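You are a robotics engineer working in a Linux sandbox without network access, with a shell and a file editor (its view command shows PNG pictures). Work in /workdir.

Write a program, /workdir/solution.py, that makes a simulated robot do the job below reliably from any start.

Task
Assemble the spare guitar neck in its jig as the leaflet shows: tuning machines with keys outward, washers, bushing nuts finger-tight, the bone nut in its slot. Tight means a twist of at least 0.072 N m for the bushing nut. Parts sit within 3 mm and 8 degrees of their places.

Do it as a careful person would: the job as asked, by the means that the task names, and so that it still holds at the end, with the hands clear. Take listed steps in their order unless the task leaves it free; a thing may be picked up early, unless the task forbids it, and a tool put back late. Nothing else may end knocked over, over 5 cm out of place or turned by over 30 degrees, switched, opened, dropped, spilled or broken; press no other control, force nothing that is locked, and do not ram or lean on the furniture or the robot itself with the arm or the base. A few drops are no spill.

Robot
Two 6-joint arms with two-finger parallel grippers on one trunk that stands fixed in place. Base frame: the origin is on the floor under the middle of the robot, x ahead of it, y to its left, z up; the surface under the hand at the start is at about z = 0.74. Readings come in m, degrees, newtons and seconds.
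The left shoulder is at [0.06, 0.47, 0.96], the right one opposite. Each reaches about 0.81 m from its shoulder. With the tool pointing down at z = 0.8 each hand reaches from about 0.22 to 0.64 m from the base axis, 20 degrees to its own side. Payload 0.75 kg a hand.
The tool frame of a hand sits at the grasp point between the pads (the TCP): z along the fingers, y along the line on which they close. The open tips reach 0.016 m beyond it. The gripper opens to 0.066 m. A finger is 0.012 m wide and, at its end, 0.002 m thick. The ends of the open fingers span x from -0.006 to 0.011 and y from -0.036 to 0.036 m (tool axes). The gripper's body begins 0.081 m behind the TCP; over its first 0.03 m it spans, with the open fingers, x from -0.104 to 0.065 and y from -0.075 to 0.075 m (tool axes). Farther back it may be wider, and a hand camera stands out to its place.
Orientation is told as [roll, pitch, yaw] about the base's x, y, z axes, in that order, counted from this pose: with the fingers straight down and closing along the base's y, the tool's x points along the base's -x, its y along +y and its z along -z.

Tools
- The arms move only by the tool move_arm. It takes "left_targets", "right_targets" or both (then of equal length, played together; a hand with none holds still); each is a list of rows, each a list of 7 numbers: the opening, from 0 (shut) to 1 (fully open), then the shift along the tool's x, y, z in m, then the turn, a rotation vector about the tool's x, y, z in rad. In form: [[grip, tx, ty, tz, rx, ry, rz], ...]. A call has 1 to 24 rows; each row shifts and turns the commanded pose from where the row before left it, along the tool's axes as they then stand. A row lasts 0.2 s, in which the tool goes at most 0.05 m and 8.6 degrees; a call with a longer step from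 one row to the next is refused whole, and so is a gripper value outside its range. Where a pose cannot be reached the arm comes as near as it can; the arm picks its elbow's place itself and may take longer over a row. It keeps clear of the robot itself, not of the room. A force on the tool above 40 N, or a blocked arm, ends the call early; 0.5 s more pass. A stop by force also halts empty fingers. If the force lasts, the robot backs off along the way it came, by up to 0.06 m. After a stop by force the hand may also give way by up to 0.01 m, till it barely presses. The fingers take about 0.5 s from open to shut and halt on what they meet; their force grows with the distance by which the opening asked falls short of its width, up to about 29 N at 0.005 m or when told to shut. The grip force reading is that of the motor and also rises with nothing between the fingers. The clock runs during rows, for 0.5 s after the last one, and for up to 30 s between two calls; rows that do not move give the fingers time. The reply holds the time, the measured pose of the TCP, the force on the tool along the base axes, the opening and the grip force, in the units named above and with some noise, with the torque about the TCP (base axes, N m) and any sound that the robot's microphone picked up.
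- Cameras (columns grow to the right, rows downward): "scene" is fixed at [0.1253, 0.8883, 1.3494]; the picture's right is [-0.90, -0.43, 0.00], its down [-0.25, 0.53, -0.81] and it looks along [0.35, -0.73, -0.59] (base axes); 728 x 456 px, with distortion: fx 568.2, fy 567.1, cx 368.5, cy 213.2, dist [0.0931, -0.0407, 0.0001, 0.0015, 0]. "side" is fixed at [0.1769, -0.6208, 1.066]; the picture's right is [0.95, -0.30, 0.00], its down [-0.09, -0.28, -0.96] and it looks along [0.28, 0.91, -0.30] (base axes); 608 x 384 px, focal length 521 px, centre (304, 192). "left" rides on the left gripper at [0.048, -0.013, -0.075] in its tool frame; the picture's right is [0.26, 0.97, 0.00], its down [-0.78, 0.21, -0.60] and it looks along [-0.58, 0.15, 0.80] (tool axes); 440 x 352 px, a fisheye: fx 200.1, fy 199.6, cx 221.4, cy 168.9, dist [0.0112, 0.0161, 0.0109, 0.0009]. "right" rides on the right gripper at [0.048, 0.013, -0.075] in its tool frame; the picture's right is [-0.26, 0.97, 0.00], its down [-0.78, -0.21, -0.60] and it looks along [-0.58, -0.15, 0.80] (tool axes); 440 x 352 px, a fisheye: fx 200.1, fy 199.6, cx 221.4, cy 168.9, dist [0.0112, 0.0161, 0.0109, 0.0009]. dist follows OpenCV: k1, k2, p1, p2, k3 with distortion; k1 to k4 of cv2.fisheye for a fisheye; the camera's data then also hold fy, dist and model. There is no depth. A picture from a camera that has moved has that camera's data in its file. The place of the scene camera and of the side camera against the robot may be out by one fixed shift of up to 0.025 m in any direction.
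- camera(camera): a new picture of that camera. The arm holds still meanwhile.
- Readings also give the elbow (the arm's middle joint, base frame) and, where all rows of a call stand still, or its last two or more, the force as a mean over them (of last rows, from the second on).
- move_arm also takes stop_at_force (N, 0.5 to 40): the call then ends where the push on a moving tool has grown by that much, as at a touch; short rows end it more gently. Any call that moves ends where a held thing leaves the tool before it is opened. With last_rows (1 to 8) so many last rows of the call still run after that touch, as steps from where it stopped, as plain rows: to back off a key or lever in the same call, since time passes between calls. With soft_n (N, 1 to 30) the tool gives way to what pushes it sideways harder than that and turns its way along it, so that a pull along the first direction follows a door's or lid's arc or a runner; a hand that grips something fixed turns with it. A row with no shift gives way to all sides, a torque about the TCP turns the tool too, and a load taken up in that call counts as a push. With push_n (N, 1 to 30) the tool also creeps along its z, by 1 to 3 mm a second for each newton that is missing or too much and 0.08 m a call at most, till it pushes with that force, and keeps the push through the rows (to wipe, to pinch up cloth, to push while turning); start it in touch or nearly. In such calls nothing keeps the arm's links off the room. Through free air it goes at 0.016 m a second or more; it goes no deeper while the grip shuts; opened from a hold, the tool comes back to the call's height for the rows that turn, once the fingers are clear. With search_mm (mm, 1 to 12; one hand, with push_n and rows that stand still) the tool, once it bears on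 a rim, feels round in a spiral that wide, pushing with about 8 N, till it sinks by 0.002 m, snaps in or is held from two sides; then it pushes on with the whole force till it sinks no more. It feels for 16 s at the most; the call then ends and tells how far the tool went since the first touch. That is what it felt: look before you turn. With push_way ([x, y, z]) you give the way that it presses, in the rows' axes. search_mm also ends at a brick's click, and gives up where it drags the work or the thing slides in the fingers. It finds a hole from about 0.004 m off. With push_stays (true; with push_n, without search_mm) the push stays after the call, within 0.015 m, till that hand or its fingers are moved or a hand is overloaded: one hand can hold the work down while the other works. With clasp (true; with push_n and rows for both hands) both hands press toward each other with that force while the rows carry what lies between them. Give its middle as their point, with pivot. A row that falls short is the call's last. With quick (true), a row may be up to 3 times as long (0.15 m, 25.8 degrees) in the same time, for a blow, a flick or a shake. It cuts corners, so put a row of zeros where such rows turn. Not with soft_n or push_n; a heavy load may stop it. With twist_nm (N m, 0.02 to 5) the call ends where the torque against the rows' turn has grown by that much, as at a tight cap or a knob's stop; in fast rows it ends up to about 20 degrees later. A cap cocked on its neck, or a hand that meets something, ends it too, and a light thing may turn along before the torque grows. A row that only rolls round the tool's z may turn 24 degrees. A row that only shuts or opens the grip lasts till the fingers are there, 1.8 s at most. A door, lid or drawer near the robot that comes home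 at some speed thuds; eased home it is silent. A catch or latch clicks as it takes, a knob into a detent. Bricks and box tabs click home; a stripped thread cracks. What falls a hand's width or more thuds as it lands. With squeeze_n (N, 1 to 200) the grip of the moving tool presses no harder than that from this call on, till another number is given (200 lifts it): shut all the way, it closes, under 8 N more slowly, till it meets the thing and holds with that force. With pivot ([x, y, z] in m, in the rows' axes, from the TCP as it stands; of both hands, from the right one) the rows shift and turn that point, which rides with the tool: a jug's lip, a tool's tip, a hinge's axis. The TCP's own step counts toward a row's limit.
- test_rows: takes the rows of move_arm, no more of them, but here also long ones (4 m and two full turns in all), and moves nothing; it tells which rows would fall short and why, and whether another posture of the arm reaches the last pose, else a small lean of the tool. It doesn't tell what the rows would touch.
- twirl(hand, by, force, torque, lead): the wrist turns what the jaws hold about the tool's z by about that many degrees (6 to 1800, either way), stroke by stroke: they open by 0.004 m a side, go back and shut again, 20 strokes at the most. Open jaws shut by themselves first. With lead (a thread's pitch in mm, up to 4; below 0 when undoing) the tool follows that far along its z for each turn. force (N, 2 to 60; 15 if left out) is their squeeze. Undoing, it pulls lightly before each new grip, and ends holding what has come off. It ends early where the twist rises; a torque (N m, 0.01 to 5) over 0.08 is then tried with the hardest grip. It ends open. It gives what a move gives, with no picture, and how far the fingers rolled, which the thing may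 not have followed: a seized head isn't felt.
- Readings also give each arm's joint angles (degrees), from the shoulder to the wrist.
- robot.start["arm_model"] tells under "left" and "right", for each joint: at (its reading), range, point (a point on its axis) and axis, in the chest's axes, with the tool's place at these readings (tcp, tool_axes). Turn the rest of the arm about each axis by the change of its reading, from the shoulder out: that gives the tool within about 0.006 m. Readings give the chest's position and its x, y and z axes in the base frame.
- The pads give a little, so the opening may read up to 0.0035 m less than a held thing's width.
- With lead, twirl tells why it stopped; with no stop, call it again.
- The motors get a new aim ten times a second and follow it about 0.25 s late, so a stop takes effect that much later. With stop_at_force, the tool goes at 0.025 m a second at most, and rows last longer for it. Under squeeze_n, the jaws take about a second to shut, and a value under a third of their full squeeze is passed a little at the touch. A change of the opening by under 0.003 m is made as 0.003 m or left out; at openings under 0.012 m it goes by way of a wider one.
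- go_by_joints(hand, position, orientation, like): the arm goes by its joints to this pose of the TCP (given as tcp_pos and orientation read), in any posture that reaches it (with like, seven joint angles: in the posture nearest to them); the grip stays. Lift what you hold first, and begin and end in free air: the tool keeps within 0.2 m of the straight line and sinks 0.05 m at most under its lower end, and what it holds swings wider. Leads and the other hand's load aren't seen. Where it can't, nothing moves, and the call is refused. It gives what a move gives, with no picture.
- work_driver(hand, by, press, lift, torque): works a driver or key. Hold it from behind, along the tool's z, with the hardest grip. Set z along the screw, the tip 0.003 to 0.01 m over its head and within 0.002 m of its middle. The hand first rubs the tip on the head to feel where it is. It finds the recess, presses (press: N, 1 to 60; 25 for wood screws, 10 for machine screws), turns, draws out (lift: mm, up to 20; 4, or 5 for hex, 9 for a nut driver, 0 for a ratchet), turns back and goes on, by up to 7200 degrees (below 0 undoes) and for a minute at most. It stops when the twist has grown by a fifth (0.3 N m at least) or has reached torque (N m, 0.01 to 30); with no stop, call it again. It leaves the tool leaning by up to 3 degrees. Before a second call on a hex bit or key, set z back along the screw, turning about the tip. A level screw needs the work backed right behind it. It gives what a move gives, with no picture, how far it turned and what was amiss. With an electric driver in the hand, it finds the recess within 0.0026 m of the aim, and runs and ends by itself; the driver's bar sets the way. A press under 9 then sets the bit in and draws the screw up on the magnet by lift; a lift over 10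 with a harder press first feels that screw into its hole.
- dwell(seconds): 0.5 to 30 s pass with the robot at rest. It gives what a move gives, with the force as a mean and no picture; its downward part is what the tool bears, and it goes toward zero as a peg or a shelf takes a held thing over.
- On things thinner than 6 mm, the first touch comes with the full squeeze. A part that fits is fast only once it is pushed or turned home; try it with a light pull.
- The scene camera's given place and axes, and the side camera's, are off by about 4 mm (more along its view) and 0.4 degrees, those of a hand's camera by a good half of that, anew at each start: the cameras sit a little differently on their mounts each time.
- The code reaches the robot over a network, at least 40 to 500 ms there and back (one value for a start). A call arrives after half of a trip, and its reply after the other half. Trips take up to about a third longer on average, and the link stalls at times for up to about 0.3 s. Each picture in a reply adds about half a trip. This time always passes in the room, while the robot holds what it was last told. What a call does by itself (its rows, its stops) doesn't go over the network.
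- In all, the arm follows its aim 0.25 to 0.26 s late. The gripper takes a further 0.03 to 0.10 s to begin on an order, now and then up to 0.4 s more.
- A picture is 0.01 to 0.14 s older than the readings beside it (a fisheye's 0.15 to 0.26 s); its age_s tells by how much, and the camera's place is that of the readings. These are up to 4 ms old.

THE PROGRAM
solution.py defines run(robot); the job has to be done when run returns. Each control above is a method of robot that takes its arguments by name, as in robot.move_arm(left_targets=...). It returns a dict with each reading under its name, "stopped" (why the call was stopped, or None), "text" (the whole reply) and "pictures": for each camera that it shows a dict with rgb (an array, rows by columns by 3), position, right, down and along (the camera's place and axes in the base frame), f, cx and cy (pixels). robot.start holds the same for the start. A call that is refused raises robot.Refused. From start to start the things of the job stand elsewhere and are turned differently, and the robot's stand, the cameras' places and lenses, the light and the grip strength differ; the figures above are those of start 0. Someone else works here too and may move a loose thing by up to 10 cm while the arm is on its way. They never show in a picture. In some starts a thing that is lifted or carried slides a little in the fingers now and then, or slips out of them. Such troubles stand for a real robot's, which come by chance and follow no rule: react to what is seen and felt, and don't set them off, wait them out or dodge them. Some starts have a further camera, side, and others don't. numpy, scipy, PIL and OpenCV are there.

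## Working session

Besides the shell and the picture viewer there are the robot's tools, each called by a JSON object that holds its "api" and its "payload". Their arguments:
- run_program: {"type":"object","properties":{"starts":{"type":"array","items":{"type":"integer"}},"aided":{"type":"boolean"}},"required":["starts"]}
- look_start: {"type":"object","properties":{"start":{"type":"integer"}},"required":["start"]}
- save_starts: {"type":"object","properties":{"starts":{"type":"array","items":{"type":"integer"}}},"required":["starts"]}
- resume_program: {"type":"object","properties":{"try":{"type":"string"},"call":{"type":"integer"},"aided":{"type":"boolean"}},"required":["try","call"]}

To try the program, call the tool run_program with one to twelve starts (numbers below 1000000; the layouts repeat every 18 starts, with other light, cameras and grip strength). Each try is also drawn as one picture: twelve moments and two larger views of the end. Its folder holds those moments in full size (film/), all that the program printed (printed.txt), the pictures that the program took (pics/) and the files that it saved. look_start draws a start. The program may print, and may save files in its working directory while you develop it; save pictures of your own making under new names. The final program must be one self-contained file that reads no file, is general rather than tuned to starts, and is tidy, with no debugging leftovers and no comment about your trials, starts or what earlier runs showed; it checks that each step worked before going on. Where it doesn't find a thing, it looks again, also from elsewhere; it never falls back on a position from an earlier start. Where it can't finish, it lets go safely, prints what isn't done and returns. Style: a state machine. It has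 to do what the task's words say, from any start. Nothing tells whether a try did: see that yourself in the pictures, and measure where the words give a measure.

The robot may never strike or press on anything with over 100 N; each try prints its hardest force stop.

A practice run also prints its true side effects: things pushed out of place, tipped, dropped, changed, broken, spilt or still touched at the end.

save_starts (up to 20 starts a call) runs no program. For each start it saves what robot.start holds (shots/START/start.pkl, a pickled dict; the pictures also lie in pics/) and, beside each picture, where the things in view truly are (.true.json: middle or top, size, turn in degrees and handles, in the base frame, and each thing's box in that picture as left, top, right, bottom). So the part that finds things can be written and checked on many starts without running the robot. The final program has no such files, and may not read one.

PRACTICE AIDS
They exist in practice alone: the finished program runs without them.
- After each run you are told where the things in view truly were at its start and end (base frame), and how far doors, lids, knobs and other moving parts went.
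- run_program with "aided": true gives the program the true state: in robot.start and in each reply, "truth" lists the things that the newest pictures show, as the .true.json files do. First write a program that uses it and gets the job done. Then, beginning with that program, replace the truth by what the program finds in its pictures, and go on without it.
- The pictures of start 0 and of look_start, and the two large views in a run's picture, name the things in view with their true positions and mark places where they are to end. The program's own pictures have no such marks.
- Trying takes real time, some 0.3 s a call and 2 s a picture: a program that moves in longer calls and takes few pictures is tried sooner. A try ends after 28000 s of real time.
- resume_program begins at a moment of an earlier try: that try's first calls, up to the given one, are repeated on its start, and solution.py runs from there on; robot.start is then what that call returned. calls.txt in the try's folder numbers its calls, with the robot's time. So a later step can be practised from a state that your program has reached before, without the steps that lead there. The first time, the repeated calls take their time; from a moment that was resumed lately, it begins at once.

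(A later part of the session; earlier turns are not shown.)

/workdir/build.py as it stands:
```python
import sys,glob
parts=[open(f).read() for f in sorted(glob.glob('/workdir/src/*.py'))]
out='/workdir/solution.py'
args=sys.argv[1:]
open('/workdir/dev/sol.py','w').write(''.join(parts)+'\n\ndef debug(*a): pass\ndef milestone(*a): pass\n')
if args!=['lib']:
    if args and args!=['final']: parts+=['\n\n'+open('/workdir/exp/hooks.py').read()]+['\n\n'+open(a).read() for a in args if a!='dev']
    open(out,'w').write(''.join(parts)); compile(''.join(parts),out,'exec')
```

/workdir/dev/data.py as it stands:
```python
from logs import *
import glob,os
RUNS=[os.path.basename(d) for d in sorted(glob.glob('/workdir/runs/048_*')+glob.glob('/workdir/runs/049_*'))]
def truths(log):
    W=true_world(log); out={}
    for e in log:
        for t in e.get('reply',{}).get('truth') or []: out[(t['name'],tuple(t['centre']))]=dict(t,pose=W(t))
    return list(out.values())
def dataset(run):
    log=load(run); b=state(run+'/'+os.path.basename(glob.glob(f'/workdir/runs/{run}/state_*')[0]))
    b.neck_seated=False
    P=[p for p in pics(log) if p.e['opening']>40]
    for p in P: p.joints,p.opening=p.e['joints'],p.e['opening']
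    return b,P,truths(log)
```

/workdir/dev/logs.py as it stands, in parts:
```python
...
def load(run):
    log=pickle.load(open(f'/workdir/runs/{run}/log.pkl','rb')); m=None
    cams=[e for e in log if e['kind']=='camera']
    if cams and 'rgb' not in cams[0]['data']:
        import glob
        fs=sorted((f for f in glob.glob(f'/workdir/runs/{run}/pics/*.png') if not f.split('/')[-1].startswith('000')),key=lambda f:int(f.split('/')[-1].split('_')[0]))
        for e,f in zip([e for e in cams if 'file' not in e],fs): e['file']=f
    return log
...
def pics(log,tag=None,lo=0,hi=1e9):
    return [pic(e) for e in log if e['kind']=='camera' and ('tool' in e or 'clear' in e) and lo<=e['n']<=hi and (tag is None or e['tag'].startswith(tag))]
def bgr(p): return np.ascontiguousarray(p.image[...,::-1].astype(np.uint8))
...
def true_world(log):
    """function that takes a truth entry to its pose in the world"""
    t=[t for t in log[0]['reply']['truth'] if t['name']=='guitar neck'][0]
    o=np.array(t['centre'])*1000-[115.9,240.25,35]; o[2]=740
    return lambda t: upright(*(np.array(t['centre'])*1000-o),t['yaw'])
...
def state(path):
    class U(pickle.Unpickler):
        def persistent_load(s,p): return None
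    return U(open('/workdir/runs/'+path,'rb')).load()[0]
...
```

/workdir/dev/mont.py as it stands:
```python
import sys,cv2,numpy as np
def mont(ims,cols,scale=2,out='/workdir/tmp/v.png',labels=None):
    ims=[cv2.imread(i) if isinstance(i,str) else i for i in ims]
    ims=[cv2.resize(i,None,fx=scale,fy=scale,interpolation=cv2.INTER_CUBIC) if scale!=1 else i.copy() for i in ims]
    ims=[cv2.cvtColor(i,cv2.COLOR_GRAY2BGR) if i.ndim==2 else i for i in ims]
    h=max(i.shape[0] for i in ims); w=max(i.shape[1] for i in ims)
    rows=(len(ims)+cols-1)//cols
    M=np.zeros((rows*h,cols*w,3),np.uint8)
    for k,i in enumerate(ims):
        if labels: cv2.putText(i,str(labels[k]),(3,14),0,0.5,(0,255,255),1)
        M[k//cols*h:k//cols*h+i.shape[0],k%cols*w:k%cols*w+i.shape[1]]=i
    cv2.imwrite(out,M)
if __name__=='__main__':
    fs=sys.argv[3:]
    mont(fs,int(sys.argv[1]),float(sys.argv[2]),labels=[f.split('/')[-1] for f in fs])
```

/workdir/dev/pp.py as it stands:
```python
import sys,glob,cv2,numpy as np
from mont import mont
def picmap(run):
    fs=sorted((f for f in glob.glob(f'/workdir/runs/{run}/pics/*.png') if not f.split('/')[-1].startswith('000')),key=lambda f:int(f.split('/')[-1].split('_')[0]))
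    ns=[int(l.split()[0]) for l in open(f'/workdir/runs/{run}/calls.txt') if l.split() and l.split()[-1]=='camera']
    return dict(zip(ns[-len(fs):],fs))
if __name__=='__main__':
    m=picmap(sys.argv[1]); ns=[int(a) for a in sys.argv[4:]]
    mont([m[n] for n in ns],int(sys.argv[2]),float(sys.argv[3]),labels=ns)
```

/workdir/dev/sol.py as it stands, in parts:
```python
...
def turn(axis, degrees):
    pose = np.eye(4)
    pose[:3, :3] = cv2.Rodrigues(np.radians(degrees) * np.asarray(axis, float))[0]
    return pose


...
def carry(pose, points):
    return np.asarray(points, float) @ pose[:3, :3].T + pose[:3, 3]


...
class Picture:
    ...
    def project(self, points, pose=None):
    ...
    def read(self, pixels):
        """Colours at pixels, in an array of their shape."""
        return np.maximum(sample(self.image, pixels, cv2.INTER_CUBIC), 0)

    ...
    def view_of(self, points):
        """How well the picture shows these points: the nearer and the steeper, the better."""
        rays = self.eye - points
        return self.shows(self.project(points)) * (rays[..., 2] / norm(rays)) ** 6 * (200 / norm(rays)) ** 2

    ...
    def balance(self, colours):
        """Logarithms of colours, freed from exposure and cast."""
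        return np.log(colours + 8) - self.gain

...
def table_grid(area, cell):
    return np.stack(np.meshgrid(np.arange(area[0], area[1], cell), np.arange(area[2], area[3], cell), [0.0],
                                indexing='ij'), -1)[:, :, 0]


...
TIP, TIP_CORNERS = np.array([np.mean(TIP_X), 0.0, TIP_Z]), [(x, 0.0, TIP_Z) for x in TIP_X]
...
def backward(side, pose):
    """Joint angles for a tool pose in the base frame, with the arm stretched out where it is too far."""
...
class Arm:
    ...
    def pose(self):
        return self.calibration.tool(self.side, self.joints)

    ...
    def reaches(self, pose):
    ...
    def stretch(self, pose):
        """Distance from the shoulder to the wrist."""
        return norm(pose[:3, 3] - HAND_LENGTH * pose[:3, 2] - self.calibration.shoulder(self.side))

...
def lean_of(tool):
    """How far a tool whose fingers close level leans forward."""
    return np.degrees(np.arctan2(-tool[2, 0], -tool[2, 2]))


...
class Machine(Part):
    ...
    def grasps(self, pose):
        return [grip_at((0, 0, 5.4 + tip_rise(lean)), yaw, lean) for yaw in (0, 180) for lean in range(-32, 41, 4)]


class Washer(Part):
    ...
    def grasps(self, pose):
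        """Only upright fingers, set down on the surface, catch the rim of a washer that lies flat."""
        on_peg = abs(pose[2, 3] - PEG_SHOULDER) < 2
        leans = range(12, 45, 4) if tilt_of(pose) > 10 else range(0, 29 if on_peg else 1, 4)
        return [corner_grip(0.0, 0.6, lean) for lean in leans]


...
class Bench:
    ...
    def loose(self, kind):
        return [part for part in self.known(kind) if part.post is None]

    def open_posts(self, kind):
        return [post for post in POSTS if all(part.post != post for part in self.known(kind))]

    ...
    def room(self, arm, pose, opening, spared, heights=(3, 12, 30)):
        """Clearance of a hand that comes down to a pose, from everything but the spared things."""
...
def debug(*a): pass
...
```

```bash
cd /workdir && awk '$1>=454 && $1<=700' runs/052_start8/debug.txt | grep -E "neck|state" | cut -c1-130;  tail -14 runs/052_start8/debug.txt | cut -c1-130; echo; awk '$1>=454 && $1<=720' runs/052_start4/debug.txt | grep -E "neck|state|body|bodies" | cut -c1-130
```

```text
462 neck [115.9  -0.2  -9.2] [ 0.  -0.1 -0.1] [107 112  59  94  89 118]
475 neck [117.4  -0.2  -0.6] [ 0.  -0.2  0.1] [100 105  70 117  14  95]
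481 neck [115.1   3.1  33.2] [ 0.5  0.5 -0.1] [ 91 107  62  90  18  91]
488 neck [-2.5  1.2 40.4] [ 2.   0.8 -0. ] [ 66 108 114 160   0   1]
494 neck [-1.5  1.4 31.2] [ 2.1  0.  -0.3] [ 59  99  56  95  51 163]
500 neck [ 0.2  0.  42.6] [1.  0.7 0.1] [ 61 105 120 157   0   1]
506 neck [-1.2  0.6 31.7] [ 2.1  0.4 -0.2] [28 96  0  1  0  1]
511 neck [-3.9 -0.7 35. ] [ 1.9  2.4 -0.6] [ 50 103  49 167   0   1]
511 TROUBLE neck Trouble('the neck is not where it should be')
511 == state (14, 'recover', 1) t=820
519 == state (14, 'search', 1) t=835
538 neck [112.    1.4  -9.3] [ 0.  -0.  -0.3] [ 99 104  59  94  89 116]
551 neck [115.4   2.3   3.4] [-0.3 -0.8 -0.2] [102 106  73 115  58  98]
557 neck [109.4   1.8  36.7] [ 0.1  1.  -0.5] [ 96 114  62  90  12  93]
563 neck [ 0.6  0.3 42.6] [1.6 0.7 0. ] [ 61 104 119 155   0   1]
569 neck [ 0.1  2.9 29.8] [ 2.3  0.  -0.1] [ 53  91  50  83  70 164]
576 neck [-3.3 -1.2 46. ] [ 0.8  0.3 -0.2] [ 57 103 119 155   0   1]
582 neck [-2.5 -3.5 36.3] [ 1.7  0.3 -0.2] [ 54 108   0   1  75 162]
588 neck [-0.7  2.  42.2] [1.5 1.7 0.5] [ 60 103  88 159   0   1]
594 neck [-0.1  1.2 32.7] [ 1.7  0.7 -0.1] [ 45 101   0   1  33 163]
599 neck [-4.4  3.3 35.6] [ 1.4  2.5 -0.8] [ 51  97  49 164  30  87]
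599 TROUBLE neck Trouble('the neck is not where it should be')
599 == state (14, 'recover', 2) t=974
607 == state (14, 'search', 2) t=990
626 neck [119.9   0.6  -9.1] [-0.   0.2 -0.1] [106 109  61  96  85 116]
645 neck [121.2   0.8  -0.6] [ 0.  -0.   0.1] [102 106  74 115  16  94]
651 neck [118.2   1.   39.3] [ 0.   0.8 -0.2] [ 95 108  69  89  16  90]
657 neck [-1.3  1.3 40.2] [ 1.7  0.6 -0.2] [ 70  83 125 157  47 106]
663 neck [ 1.1  1.  30.1] [2.1 0.6 0.6] [ 84  95  60  80 113 163]
670 neck [-0.4  1.  18.9] [1.5 0.3 0.1] [ 89  98 124 145  39  69]
676 neck [-2.1  1.6  6.7] [1.6 0.4 0. ] [ 87 100  49  68 119 152]
682 neck [ 1.  -1.5  6.6] [ 0.1 -0.2 -0.4] [ 98 110  98 159  57  71]
688 neck [ 1.1 -0.2  7.2] [ 0.4 -0.  -0.1] [ 97 107  57  71 115 160]
694 neck [-0.5  0.1  0.5] [ 1.  0. -0.] [102 109  83 142  47  62]
1155 sight bone nut [ 0.1 -0.2 -0.   0.   0.   0.2] 1.2
1159 landed [-0.1 -0.1  0.2]
1160 picked [-0.1  0.1  0.1] 40.8
1162 in hand [ 0.  0.  0. -0.  0. -0.] 100 100
1164 in hand [ 0.   0.2  0.2 -0.  -0.  -0. ] 112 112
1174 bone landed [ 1.  -3.9  4.2]
1175 bone pushed [2.7 0.4 0.6]
1176 bone down [3.8 0.4 0.3]
1177 bone centred [3.3 0.3 0.5]
1178 bone centred [1.4 0.2 0.7]
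1179 bone centred [-0.6  0.5  0.4]
1185 sight bone nut [-1.   0.5  0.3  4.1 -0.9 -0.3] 1.38
1185 bone [-1.8  0.5  0.3] 4.2 -0.3
1185 == state (0, 'finish', 0) t=1753

461 neck [115.8  -0.5  -9.2] [ 0.  -0.1 -0.1] [ 99 103  61  95  86 114]
474 neck [115.   -0.5   2.1] [ 0.1 -0.4  0. ] [ 91  96  72 112  16  97]
480 neck [111.2   1.   37.7] [ 0.2  0.6 -0.5] [ 86 104  62  88  16  77]
482 TROUBLE neck Stopped('stopped in row 6 (left hand): the held thing left the tool; the commanded pose is now the measured one')
482 == state (14, 'recover', 1) t=865
487 == state (14, 'search', 1) t=872
533 body 68 [82.1 -0.2 15. ] 0.5
533 bodies [76.9  3.3 25.3] 0.2 [-134.5   35.3   -0. ] 0.0
533 == state (14, 'machines', 1) t=948
541 neck [76.3  3.6 -5.4] [-0.1  5.7  0.2] [ 82 101  66  85  80 128]
559 neck [109.    2.2  -9. ] [ 0.1  0.3 -0.3] [ 91  97  93 122  58  96]
568 neck heights [-9.1 -8.9]
568 TROUBLE neck Trouble('the neck is not down in the jig')
568 == state (14, 'recover', 2) t=1044
570 == state (14, 'search', 2) t=1047
589 neck [108.9   2.6  -9.4] [ 0.  -0.  -0.3] [ 96 100  56  91  91 120]
602 neck [109.7   2.6  -3.9] [0.1 0.1 0.1] [ 99 102  76 113  15  93]
608 neck [108.    6.4  35.8] [ 0.4  1.  -0.2] [ 85 102  59  90   8  75]
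614 neck [-1.7  0.9 45.5] [ 1.4  1.5 -0.2] [ 49  99  40 152   0   1]
619 neck [ 0.3  3.8 42.1] [ 1.5 -0.3  0.4] [ 45  98   0   1  79 155]
620 TROUBLE neck Trouble('the fingers have lost the neck')
620 == state (14, 'recover', 3) t=1143
625 == state (14, 'search', 3) t=1150
671 body 70 [-9.5 -0.  45. ] 2.5
671 bodies [-0.4 -0.1 31.2] -0.1 [-134.5   35.2   -0. ] -0.0
671 == state (14, 'machines', 3) t=1226
679 neck [-0.5  0.3  0.1] [ 0.1  0.4 -0.2] [ 84  94  49  62 118 141]
692 neck [-0.2 -0.5  3.1] [0.8 0.5 0.2] [ 94 106 128 156  51  64]
698 neck [-0.6  0.2  0.7] [0.7 0.5 0.2] [ 93 105  51  63 127 147]
708 neck [-0.4 -0.5 -0.1] [0.1 0.4 0.1] [ 48  60 116 140  50  60]
717 neck heights [-0.   1.2]
717 == state (13, 'washers', 0) t=1342
```

```bash
cd /workdir && cat > tmp/n.py <<'EOF'
from logs import *
log=load('052_start8'); W=true_world(log)
P=pics(log,None,483,506); ims=[]
for p in P:
    t=[t for t in p.e['reply'].get('truth') or [] if t['name']=='guitar neck']
    print(p.n,p.side,[(W(x)[:3,3].round(),x['yaw'],x.get('tilt')) for x in t])
mont([bgr(p) for p in P[:9]],3,1,labels=[p.n for p in P[:9]])
EOF
dev/py tmp/n.py
```

```text
483 left [(array([ -2., 240.,  90.]), -90.0, 2)]
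484 right [(array([ -2., 240.,  90.]), -90.0, 2)]
488 right [(array([ -3., 240.,  92.]), -90.0, 2)]
490 left [(array([ -1., 240.,  81.]), -90.0, 1)]
491 right [(array([ -1., 240.,  81.]), -90.0, 1)]
494 right [(array([ -2., 241.,  79.]), -90.0, 1)]
496 left [(array([ -0., 239.,  89.]), -90.0, 1)]
497 right [(array([ -0., 239.,  89.]), -90.0, 1)]
500 right [(array([  1., 240.,  95.]), -89.0, 5)]
502 left [(array([ -1., 242.,  84.]), -90.0, 4)]
503 right [(array([ -2., 242.,  83.]), -90.0, 4)]
506 right [(array([ -4., 241.,  80.]), -90.0, 4)]
```

View /workdir/tmp/v.png

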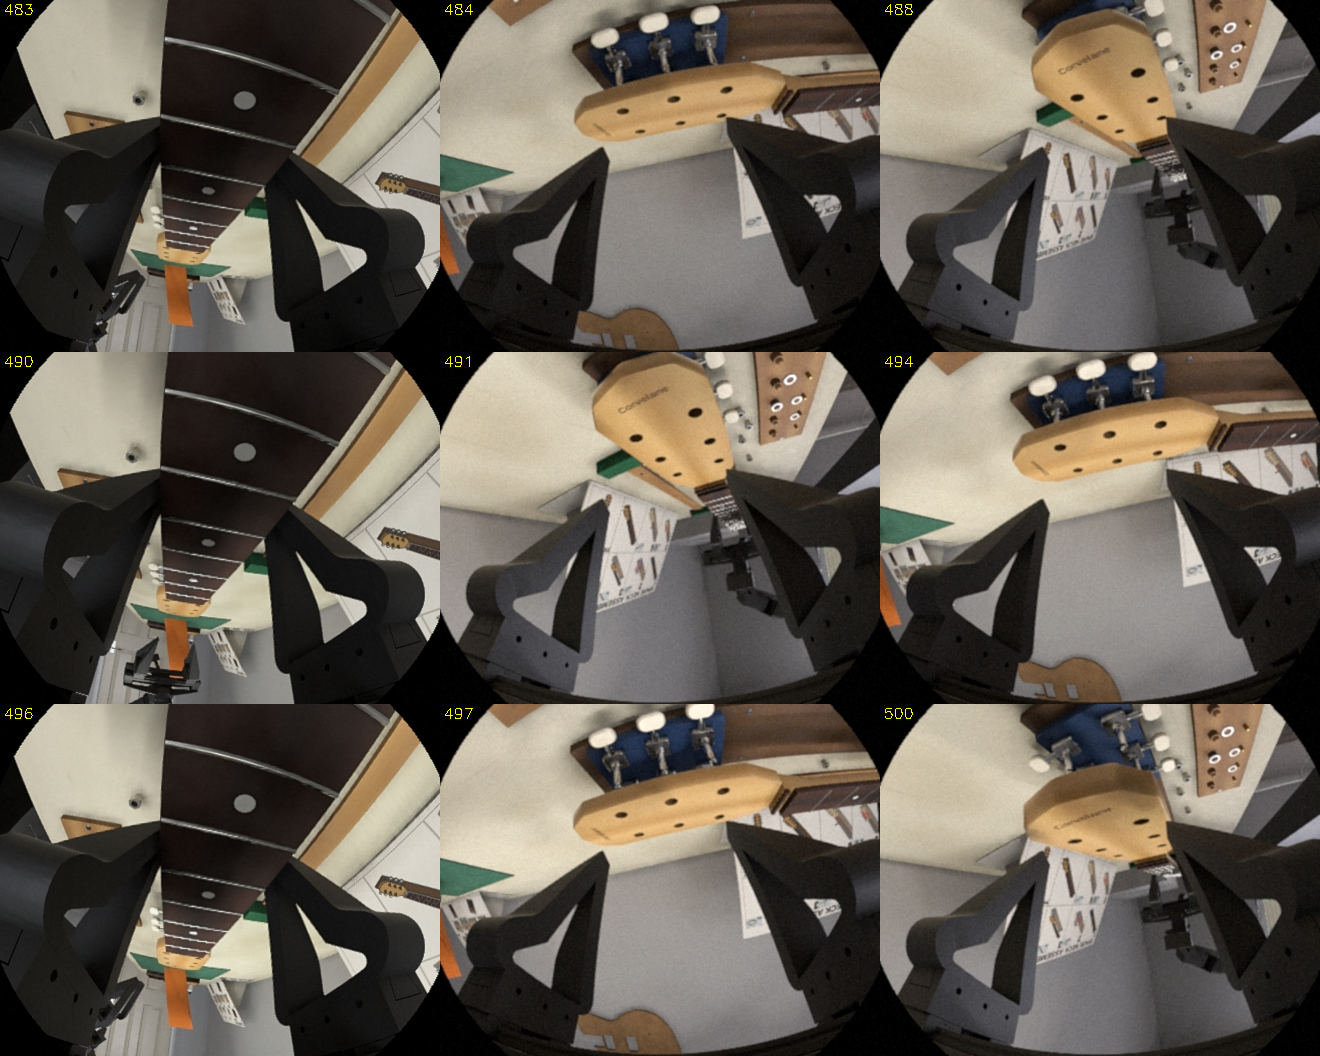

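```bash
cd /workdir && awk '$1>=765 && $1<=812 || $1>=960 && $1<=1150' runs/052_start8/debug.txt | grep -v "sight\|landed \[\|in hand" | cut -c1-120; echo; awk '$1>=266 && $1<=300 || $1>=790' runs/052_start4/debug.txt | grep -v "sight\|landed \[\|over" | cut -c1-120 | head -60
```

```text
765 picked [0.9 0.4 0.9] 14.6
775 over (-0.6, 0) [-1.4  0.2  1.3] [-0.7  0.2 -5.7]
779 == state (11, 'washers', 0) t=1257
779 fetch washer [-133.    34.7    7.7] 0 (23.0, -40.0) right 0 None
796 TROUBLE washers Stopped('stopped in row 3 (right hand): the held thing left the tool; the commanded pose is now the 
796 == state (11, 'recover', 1) t=1276
801 == state (11, 'search', 1) t=1282
801 fetch washer [-132.7   34.1    7.7] 0 (23.0, -40.0) right 0 None
812 picked [-0.8  0.5  0.5] 14.3
960 over (-0.6, 0) [-0.4  0.9  2.2] [-0.3 -0.3 -5.4]
961 sunk [ 0.3 -0.  -0.6]
962 swing 9 -0.9
965 == state (4, 'nuts', 0) t=1492
965 fetch bushing nut [ 69.5 371.7  -0. ] 0 (-23.0, 40.0) left 28 None
969 rivals [(145, 0), (118, 180), (103, 90)]
978 picked [0.3 0.4 0.3] 10.1
987 over (-0.6, 0) [-0.1  1.9  1.7] [ 0.1  0.1 -2.1]
994 over (-0.6, 0) [-1.4  0.1  1.5] [-0.5 -0.4 -6.1]
995 sunk [-0.1  0.6 -0.2]
996 swing 9 4.3
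997 swing 9 3.7
999 TROUBLE nuts Stopped('stopped in row 4 (left hand): the held thing left the tool; the commanded pose is now the meas
999 == state (4, 'recover', 1) t=1541
1003 == state (4, 'search', 1) t=1547
1003 fetch bushing nut [ 71.9 243.    0. ] 0 (-23.0, 0.0) left 36 None
1005 rivals [(162, 0), (127, 180)]
1024 picked [ 0.2 -0.7  0. ] 10.1
1034 over (-0.6, 0) [-0.1 -1.1  2.8] [ 1.4 -1.1 -0.3]
1041 over (-0.6, 0) [ 0.  -0.3  2.9] [ 1.3 -1.7 -0.3]
1048 over (-1.4, 0) [-1.1  0.4  2.3] [ 0.7 -1.3 -0.3]
1055 over (-0.6, 1) [-0.7  1.4  2.4] [ 0.7  0.2 -1.2]
1064 over (-0.6, -1) [-0.9 -1.4  1.6] [ 1.9 -2.5 -0.6]
1071 over (0.3, 0) [0.2 0.  1.3] [ 2.3 -1.6 -0.5]
1078 over (-1.8, 1) [-1.9  1.1  1.9] [-1.5  0.2 -5.6]
1079 sunk [ 0.1 -0.2 -0.3]
1081 TROUBLE nuts Stopped('stopped in row 7 (left hand): the held thing left the tool; the commanded pose is now the mea
1081 == state (3, 'recover', 1) t=1621
1085 == state (3, 'search', 1) t=1626
1085 fetch bushing nut [-64.5 140.1   0. ] 0 (-23.0, -40.0) right 4 None
1088 rivals [(133, 0), (97, 180)]
1097 picked [ 0.5 -0.2  1. ] 10.1
1105 over (-0.6, 0) [-1.3  1.   2.2] [-0.3 -0.3 -5.4]
1106 sunk [ 0.   0.2 -1. ]
1107 swing 9 -2.1
1110 == state (1, 'nuts', 0) t=1663
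1110 fetch bone nut [-135.2  -77.7   15.3] 0 None right 12 None
1119 picked [0.  0.5 0.1] 40.8
1136 bone pushed [2.3 0.1 0.9]
1137 bone down [ 5.  -0.3  0.6]
1138 bone centred [1.4 0.1 0.6]
1139 bone centred [-1.4  0.   0.8]
1140 bone centred [-2.4 -0.   0.9]
1141 bone centred [-1.8  0.   0.8]
1142 bone centred [-1.1  0.   0.8]
1143 bone centred [ 2.6 -0.1  0.8]
1149 bone [ 2.9  0.7 -0.2] 3.1 0.6
1149 TROUBLE bone Trouble('the bone nut is not down in its slot')
1149 == state (1, 'recover', 1) t=1711

266 machine (-23.0, 40.0) [-0.6 -0.7  0.2] 2.0 -0.8
266 == state (16, 'machines', 0) t=491
266 fetch tuning machine [-158.1  320.9   -0. ] 0 (-23.0, 0.0) left 36 None
275 picked [ 0.1 -0.6  0. ] 18.7
277 in hand [-0.  0.  0.  0.  0. -0.] 64 70
280 in hand [ 1.1  0.2 -2.1 -0.  -0.   0. ] 101 126
287 seat [-3.5  3.4  3.6] 1.2 -0.2
290 in hand [-0.1  0.   0.2  0.   0.  -0. ] 109 110
297 seat [-3.4  4.   3.8] 1.0 -0.0
300 in hand [-0.1  0.2  0.2  0.  -0.  -0. ] 116 116
792 == state (10, 'washers', 0) t=1451
792 fetch washer [-132.   140.2    7.7] 0 (-23.0, 40.0) left 0 None
809 picked [ 0.5  0.8 -0. ] 14.8
811 in hand [ 0.2  0.   0.1 -0.   0.  -0. ] 109 112
813 TROUBLE washers Stopped('stopped in row 6 (left hand): the held thing left the tool; the commanded pose is now the m
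817 == state (10, 'search', 1) t=1488
821 found washer [-100.9  116.     7.7] 0 155
821 == state (10, 'orient', 1) t=1493
821 fetch washer [-100.9  116.     7.7] 0 (-23.0, 40.0) left 0 None
837 picked [ 0.4 -0.3  0.3] 14.8
839 in hand [-0.5 -0.  -0.2 -0.  -0.  -0. ] 88 95
841 TROUBLE washers Stopped('stopped in row 9 (left hand): the held thing left the tool; the commanded pose is now the m
845 == state (10, 'search', 2) t=1530
849 found washer [-57.5  81.1  -0. ] 0 158
849 == state (10, 'orient', 2) t=1536
849 fetch washer [-128.4   -3.     7.7] 0 (-23.0, 0.0) right 0 None
872 picked [-0.5  0.3  0.2] 14.4
874 in hand [-0.2  0.2 -0.1  0.   0.   0. ] 93 94
876 in hand [ 0.2  0.   0.1 -0.   0.   0. ] 144 145
884 == state (9, 'washers', 0) t=1586
884 fetch washer [-143.6   29.9    7.7] 0 (-23.0, -40.0) right 0 None
900 picked [ 1.7 -0.3  2.4] 0.0
901 TROUBLE washers Trouble('the fingers have missed a washer')
906 == state (9, 'search', 1) t=1615
911 found washer [-142.    35.9    7.7] 0 128
911 == state (9, 'orient', 1) t=1626
911 fetch washer [-142.    35.9    7.7] 0 (-23.0, -40.0) right 0 None
928 picked [0.5 0.3 0.3] 14.8
930 TROUBLE washers Stopped('stopped in row 5 (right hand): the held thing left the tool; the commanded pose is now the 
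934 == state (9, 'search', 2) t=1663
939 found washer [-142.3   35.4    7.7] 0 174
939 == state (9, 'orient', 2) t=1674
939 fetch washer [-142.3   35.4    7.7] 0 (-23.0, -40.0) right 0 None
959 picked [ 0.4 -0.6  0.3] 14.4
961 in hand [ 0.7  0.1  0.3 -0.   0.  -0. ] 106 108
964 in hand [ 0.2 -0.1  0.1 -0.  -0.  -0. ] 128 128
972 == state (8, 'washers', 0) t=1731
972 TROUBLE washers Trouble('no washer can be reached')
977 == state (8, 'search', 1) t=1738
977 TROUBLE washers Trouble('no washer can be reached')
979 == state (8, 'search', 2) t=1741
979 TROUBLE washers Trouble('no washer can be reached')
981 == state (8, 'search', 3) t=1744
981 TROUBLE washers Trouble('no washer can be reached')
983 == state (8, 'search', 4) t=1746
983 TROUBLE washers Trouble('no washer can be reached')
```

```bash
cd /workdir && cat > tmp/o.py <<'EOF'
import glob,re,sys,numpy as np
for f in sorted(glob.glob('runs/05[12]_*/debug.txt')):
    cur=None; out=[]
    for l in open(f):
        t=l.split(None,1)[1]
        if t.startswith('fetch'):
            if cur and 'nut' in cur and out: print(f[5:17],cur,*out)
            cur=re.sub(r'\s+','',t.split('nut')[-1]).replace('None','') +' nut' if 'bushing' in t else t; out=[]
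        if t.startswith('over'):
            v=[float(x) for x in re.findall(r'-?\d+\.?\d*',t)]; out.append('(%.1f,%.1f>%.1f,%.1f,%.0f)'%(v[0],v[1],v[5],v[6],v[7]))
        if t.startswith('swing'): out.append('s'+t.split()[2])
    if cur and 'nut' in cur and out: print(f[5:17],cur,*out)
EOF
python3 tmp/o.py | cut -c1-260
```

```text
051_start0/d [-72.619.40.]0(23.0,40.0)left24 nut (-0.6,0.0>1.8,-2.3,-1) (-0.6,0.0>1.9,-1.8,-1) (-1.4,0.0>0.1,-1.9,-1) (-0.6,1.0>-0.2,-0.2,-6) s-0.7
051_start0/d [-163.259.7.7]0(23.0,-40.0)right12 nut (-0.6,0.0>-0.0,-0.3,-4) s-2.0
051_start0/d [87.1280.8-0.]0(-23.0,40.0)left12 nut (-0.6,0.0>1.0,-0.9,-1) (-0.6,0.0>1.3,-1.2,-1) (-1.4,0.0>0.2,-2.0,-1) (-0.6,1.0>-0.9,0.5,-7) s-0.4
051_start0/d [-152.7465.30.]0(-23.0,0.0)left24 nut (-0.6,0.0>1.5,-1.1,-2) (-0.6,0.0>1.2,-1.5,-2) (-1.4,0.0>0.4,-1.2,-2) (-0.6,1.0>0.6,0.7,-4) s-1.6
051_start0/d [-166.7-154.6-0.]0(-23.0,-40.0)right4 nut (-0.6,0.0>0.4,-0.7,-4) s-1.8
052_start14/ [-171.5168.37.7]0(23.0,40.0)left24 nut (-0.6,0.0>0.8,-2.1,-2) (-0.6,0.0>0.9,-2.1,-2) (-1.4,0.0>0.1,-1.9,-2) (-0.6,1.0>-0.0,0.6,-5) s-1.2
052_start14/ [-113.244.-0.]0(-23.0,40.0)left16 nut (-0.6,0.0>-1.3,0.2,-6) s-1.2
052_start14/ [-140.8-139.3-0.]0(-23.0,0.0)right12 nut (-0.6,0.0>0.5,-1.4,-1) (-0.6,0.0>0.6,-1.8,-1) (-1.4,0.0>-0.3,-1.2,-1) (-0.6,1.0>-0.0,0.2,-5) s-1.1
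052_start14/ [-171.2-176.7-0.]0(-23.0,-40.0)right4 nut (-0.6,0.0>-0.0,-0.3,-5) s-1.5
052_start3/d [-162.684.87.7]0(23.0,0.0)right20 nut (-0.6,0.0>0.1,-2.5,-2) (-0.6,0.0>0.3,-2.3,-2) (-1.4,0.0>-0.4,-2.0,-2) (-0.6,1.0>0.1,-0.9,-4) s-1.9
052_start3/d [-74.8-10.0.]0(23.0,-40.0)right12 nut (-0.6,0.0>-0.8,-0.3,-6) s-0.9
052_start3/d [-88.2306.6-0.]0(-23.0,40.0)left12 nut (-0.6,0.0>1.3,-1.5,-1) (-0.6,0.0>-0.5,-0.2,-6) s-0.8
052_start3/d [-114.3-142.40.]0(-23.0,0.0)right12 nut (-0.6,0.0>-0.2,-0.5,-5) s-1.1
052_start3/d [-60.-81.3-0.]0(-23.0,-40.0)right4 nut (-0.6,0.0>-0.6,-0.0,-6) s-0.8
052_start3/d [-169.323.7-0.]0(23.0,40.0)left20 nut (-0.6,0.0>0.3,-0.1,-5) s-0.9
052_start8/d [-76.7105.60.]0(23.0,40.0)right0 nut (-0.6,0.0>-0.7,-0.4,-6) s-1.1
052_start8/d [-67.570.50.]0(23.0,0.0)right0 nut (-0.6,0.0>-0.2,-0.7,-6) s-1.5
052_start8/d [-72.5219.20.]0(23.0,-40.0)right24 nut (-0.6,0.0>-0.3,-0.3,-5) s-0.9
052_start8/d [69.5371.7-0.]0(-23.0,40.0)left28 nut (-0.6,0.0>0.1,0.1,-2) (-0.6,0.0>-0.5,-0.4,-6) s4.3 s3.7
052_start8/d [71.9243.0.]0(-23.0,0.0)left36 nut (-0.6,0.0>1.4,-1.1,-0) (-0.6,0.0>1.3,-1.7,-0) (-1.4,0.0>0.7,-1.3,-0) (-0.6,1.0>0.7,0.2,-1) (-0.6,-1.0>1.9,-2.5,-1) (0.3,0.0>2.3,-1.6,-0) (-1.8,1.0>-1.5,0.2,-6)
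052_start8/d [-64.5140.10.]0(-23.0,-40.0)right4 nut (-0.6,0.0>-0.3,-0.3,-5) s-2.1
```

```bash
cd /workdir && python3 build.py lib && cat > tmp/w.py <<'EOF'
from logs import *
j=state('052_start4/state_977.pkl'); b=j.bench; b.whim=0
w=b.loose(Washer)[0]; print(w.pose[:3,3],b.open_posts(Washer),[(p.NAME,p.pose[:2,3].round()) for p in b.loose(Nut)])
g=w.grasps(w.pose)[0]
for a in b.arms:
    print(a.side,[(t,round(a.stretch(w.pose@turn(Z,t)@g)),a.reaches(w.pose@turn(Z,t)@g),round(b.room(a,w.pose@turn(Z,t)@g,21,[w]),1)) for t in range(0,360,24)])
EOF
dev/py tmp/w.py | sed 's/np.float64//g'; dev/py - <<'EOF'
from data import *
for r in RUNS:
    log=load(r); print(r[4:],[tuple(t['pose'][:2,3].round().astype(int).tolist()) for t in truths(log) if 'bushing' in t['name']])
EOF
```

```text
[-57.5   81.13  -0.  ] [(-23.0, 40.0)] [('bushing nut', array([-164., -102.])), ('bushing nut', array([ -13., -138.])), ('bushing nut', array([-169.,  196.])), ('bushing nut', array([-65., 139.])), ('bushing nut', array([-75., 416.])), ('bushing nut', array([-70.,  55.]))]
left [(0, 574, True, (-3.8)), (24, 573, True, (-8.6)), (48, 572, True, (-7.6)), (72, 570, True, (-5.1)), (96, 569, True, (-5.8)), (120, 568, False, (-3.7)), (144, 568, False, (-4.8)), (168, 569, True, (-3.4)), (192, 570, True, (-3.3)), (216, 571, True, (-6.1)), (240, 573, True, (-4.6)), (264, 574, True, (-8.1)), (288, 575, True, (-8.2)), (312, 575, True, (-4.0)), (336, 575, True, (-4.0))]
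right [(0, 660, False, (-3.8)), (24, 661, False, (-8.6)), (48, 661, False, (-7.6)), (72, 661, False, (-5.1)), (96, 660, False, (-5.8)), (120, 659, False, (-3.7)), (144, 658, False, (-4.8)), (168, 656, False, (-3.4)), (192, 655, False, (-3.3)), (216, 654, False, (-6.1)), (240, 654, False, (-4.6)), (264, 655, False, (-8.1)), (288, 656, False, (-8.2)), (312, 657, False, (-4.0)), (336, 659, False, (-4.0))]
start11 [(73, 319), (-190, 197)]
start23 [(52, 135), (-148, -104)]
start3 [(-114, -143), (-88, 306)]
start7 [(-143, -30), (-169, 373)]
start116 [(70, 371), (-67, 70)]
start154 [(-126, 308), (62, 327)]
start174 [(72, 388), (-96, 217), (-144, 233)]
start193 [(68, 283), (-72, 169), (-102, 262)]
start212 [(70, 348), (-113, 244)]
start231 [(52, 340), (52, 296)]
start269 [(-66, 83), (-77, -137), (73, 164)]
start56 [(63, 372), (-57, -5)]
start76 [(-75, 416), (-13, -138)]
start96 [(91, 115), (-16, -105)]
```

```bash
cd /workdir && cat > tmp/w.py <<'EOF'
from data import *
import os
for r in RUNS:
    f=f'tmp/mock_{r}.pkl'
    if os.path.exists(f): print(r[4:],int(r.split('start')[1])%18,[tuple(p.pose[:2,3].round().astype(int).tolist()) for p in pickle.load(open(f,'rb')) if isinstance(p,Nut)])
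b,P,T=dataset('049_start212')
g=table_grid((-240,330,-300,660),1.0); s=0; w=1e-9
for p in P:
    k=p.view_of(g)**2; s=s+k[...,None]*np.exp(p.balance(p.read(p.project(g)))); w=w+k
cv2.imwrite('tmp/v.png',np.clip(s/w[...,None],0,255)[::-1,::-1,::-1].astype(np.uint8))
EOF
dev/py tmp/w.py
```

```text
start11 11 [(-206, 182), (-48, 186), (-47, -204), (73, 319), (-107, 201), (-190, 198)]
start23 5 [(-66, 28), (-148, -104), (-72, 177), (29, -108), (52, 135)]
start3 3 [(-162, 85), (-170, 324), (-75, -10), (-60, -81), (-114, -143), (-88, 307)]
start7 7 [(-143, -30), (-45, -97), (51, 184), (-170, 374), (-54, 298)]
start116 8 [(-68, 70), (-77, 106), (72, 243), (-73, 219), (54, 79), (69, 372)]
start154 10 [(-67, 35), (-89, -169), (-126, 308), (50, 72), (62, 328), (-33, -132)]
start174 12 [(-61, 26), (-144, 234), (-96, 217), (-58, -21), (78, 111), (71, 389)]
start193 13 [(-112, 218), (-102, 263), (-191, 11), (-142, -164), (-72, 170), (68, 283)]
start212 14 [(-171, -177), (-113, 244), (-172, 168), (70, 349), (-141, -140)]
start231 15 [(-69, 29), (-68, 89), (-188, 139), (53, 79), (52, 297), (52, 341)]
start269 17 [(-67, 83), (-55, -89), (-176, 237), (72, 164), (-154, 130), (-77, -137)]
start56 2 [(-64, 38), (-57, -5), (-64, -120), (54, 81), (62, 372), (-153, -145)]
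start76 4 [(-164, -102), (-169, 196), (-70, 55), (-75, 416), (54, 137), (-13, -137)]
start96 6 [(-146, 34), (-16, -105), (39, -149), (91, 115), (-57, 292), (89, 249)]
```

View /workdir/tmp/v.png

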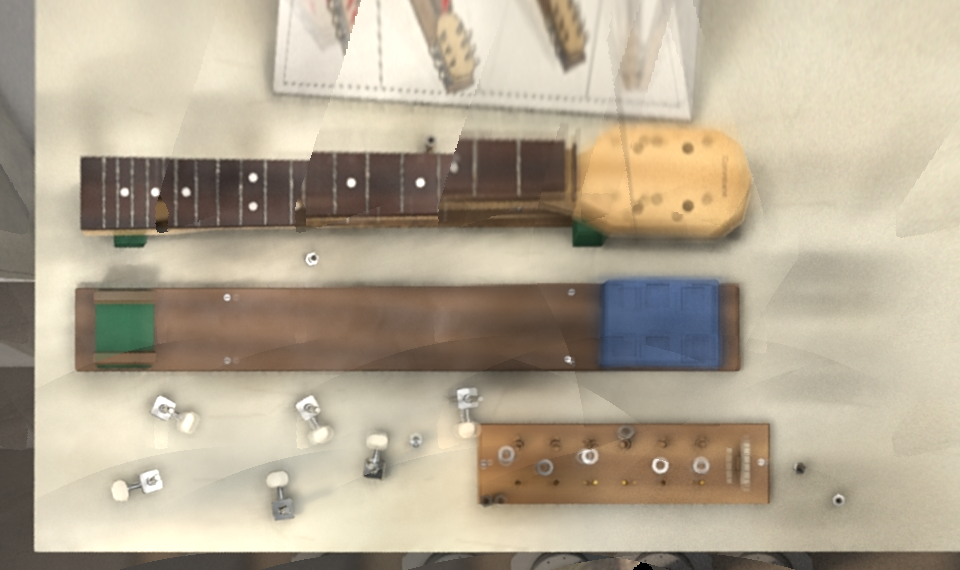

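```bash
cd /workdir && cat > tmp/w.py <<'EOF'
from data import *
ims=[]
for r in ('048_start23','048_start7'):
    b,P,T=dataset(r)
    g=table_grid((-230,260,-330,660),1.0); s=0; w=1e-9
    for p in P:
        k=p.view_of(g)**2; s=s+k[...,None]*np.exp(p.balance(p.read(p.project(g)))); w=w+k
    ims.append(np.clip(s/w[...,None],0,255)[::-1,::-1,::-1].astype(np.uint8))
mont(ims,1,1)
EOF
dev/py tmp/w.py
```

```text
(no output)
```

View /workdir/tmp/v.png

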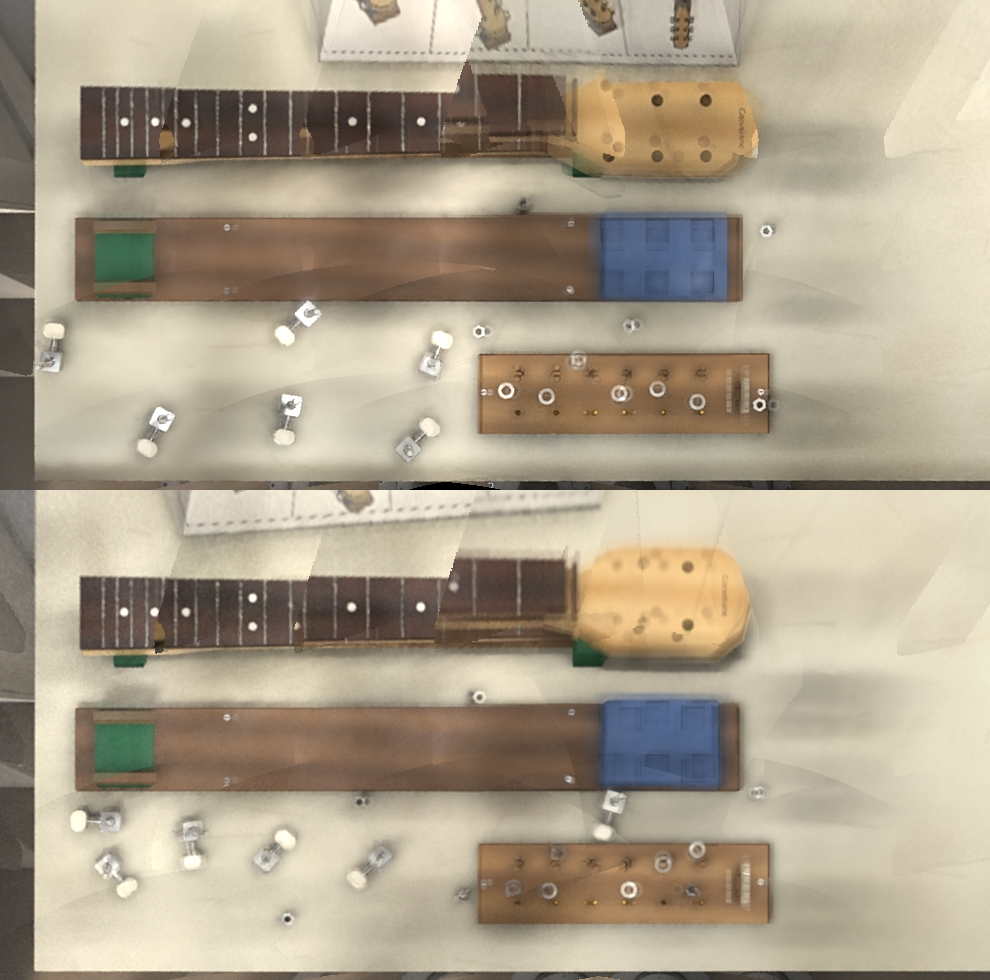

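```bash
cd /workdir && cat > tmp/k2.py <<'EOF'
from logs import *
log=load('052_start8')
for e in log:
    if e.get('n') in (994,995,996,997,998,1078,1079,1080,1105,1106,1107):
        s=e.get('side') or 'left'; r=e['reply']
        print(e['n'],[len(v) for k,v in e['args'].items() if k.endswith('targets')],carry(e['pose'],TIP).round(1) if 'pose' in e else '',round(lean_of(e['pose'])) if 'pose' in e else '',r.get(s+'_gripper_width'),r.get(s+'_ft_force'),r.get(s+'_joint angles'),np.degrees(e['joints']-backward(s,e['command'])).round(1) if 'pose' in e else '')
EOF
dev/py tmp/k2.py; grep camera runs/052_start8/calls.txt | awk '$1>=978 && $1<=1035{printf "%s ",$1}'; dev/py dev/pp.py 052_start8 3 1 980 982 989 1026 1028 1073 || true
```

```text
994 [1] [-21.8  38.5  66.5] 28 0.0101 [-9.7, 13.2, 1.8] [55.5, 58.3, 0.0, 44.9, -0.9, 48.7, -1.8] [-0.2  0.7  1.   0.1  0.  -0.5]
995 [9] [-21.5  38.9  54.8] 28 0.0101 [-1.3, 4.2, 6.1] [55.6, 59.4, 0.0, 45.1, -1.2, 47.5, -2.1] [ 0.2  0.4  0.4  0.   0.3 -0.3]
996 [14] [-22.3  35.9  59.4] 29 0.0042 [-2.6, 2.1, 5.5] [51.0, 64.2, 0.0, 34.9, 17.4, 57.5, -43.1] [-0.2 -0.4  1.7  0.  -0.5 -0.1]
997 [18] [-22.2  33.7  58.7] 29 0.0042 [-7.5, 7.3, 4.9] [51.1, 64.3, 0.0, 34.8, 17.6, 56.9, -43.2] [-0.3 -0.4  1.6 -0.  -0.8 -0.2]
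998 [18]   0.0 [-2.9, 2.8, -0.6] [53.8, 60.2, 0.0, 43.3, 7.8, 47.8, -19.3] 
1078 [1] [-22.3  -0.6  67.5] 41 0.0101 [-9.4, 12.3, 2.4] [57.3, 58.3, 0.0, 50.1, -0.7, 31.0, -2.3] [-0.2  0.5  1.3 -0.1 -0.1  0. ]
1079 [9] [-22.4  -0.9  55.4] 41 0.0101 [-5.5, 10.2, 6.8] [57.3, 59.5, 0.0, 49.9, -1.1, 30.0, -2.2] [ 0.2  0.3  0.1  0.   0.7 -0.1]
1080 [15]   0.0 [-4.6, 8.6, 0.7] [62.9, 63.4, 0.0, 41.8, -29.3, 40.4, 42.3] 
1105 [1] [-23.1 -39.8  65.3] 4 0.0101 [-3.7, -4.8, 1.2] [38.4, 34.2, 0.0, 86.5, 0.0, 54.8, 1.2] [-0.3  0.5  0.8 -0.   0.1 -0.3]
1106 [9] [-23.3 -39.7  52.3] 4 0.0101 [2.7, 1.9, 6.3] [38.4, 35.4, 0.0, 87.2, 0.1, 52.6, 1.3] [-0.3  0.2  0.2  0.1  0.1 -0.3]
1107 [13] [-22.  -39.5  51.1] 5 0.0101 [-6.7, -7.2, 4.6] [39.2, 35.9, 0.0, 86.5, -2.8, 53.3, 33.3] [-0.2  0.2  0.9 -0.1 -0.1 -0.4]
980 983 990 1005 1007 1026 1028 Traceback (most recent call last):
  File "/workdir/dev/pp.py", line 9, in <module>
    mont([m[n] for n in ns],int(sys.argv[2]),float(sys.argv[3]),labels=ns)
          ~^^^
KeyError: 982
```

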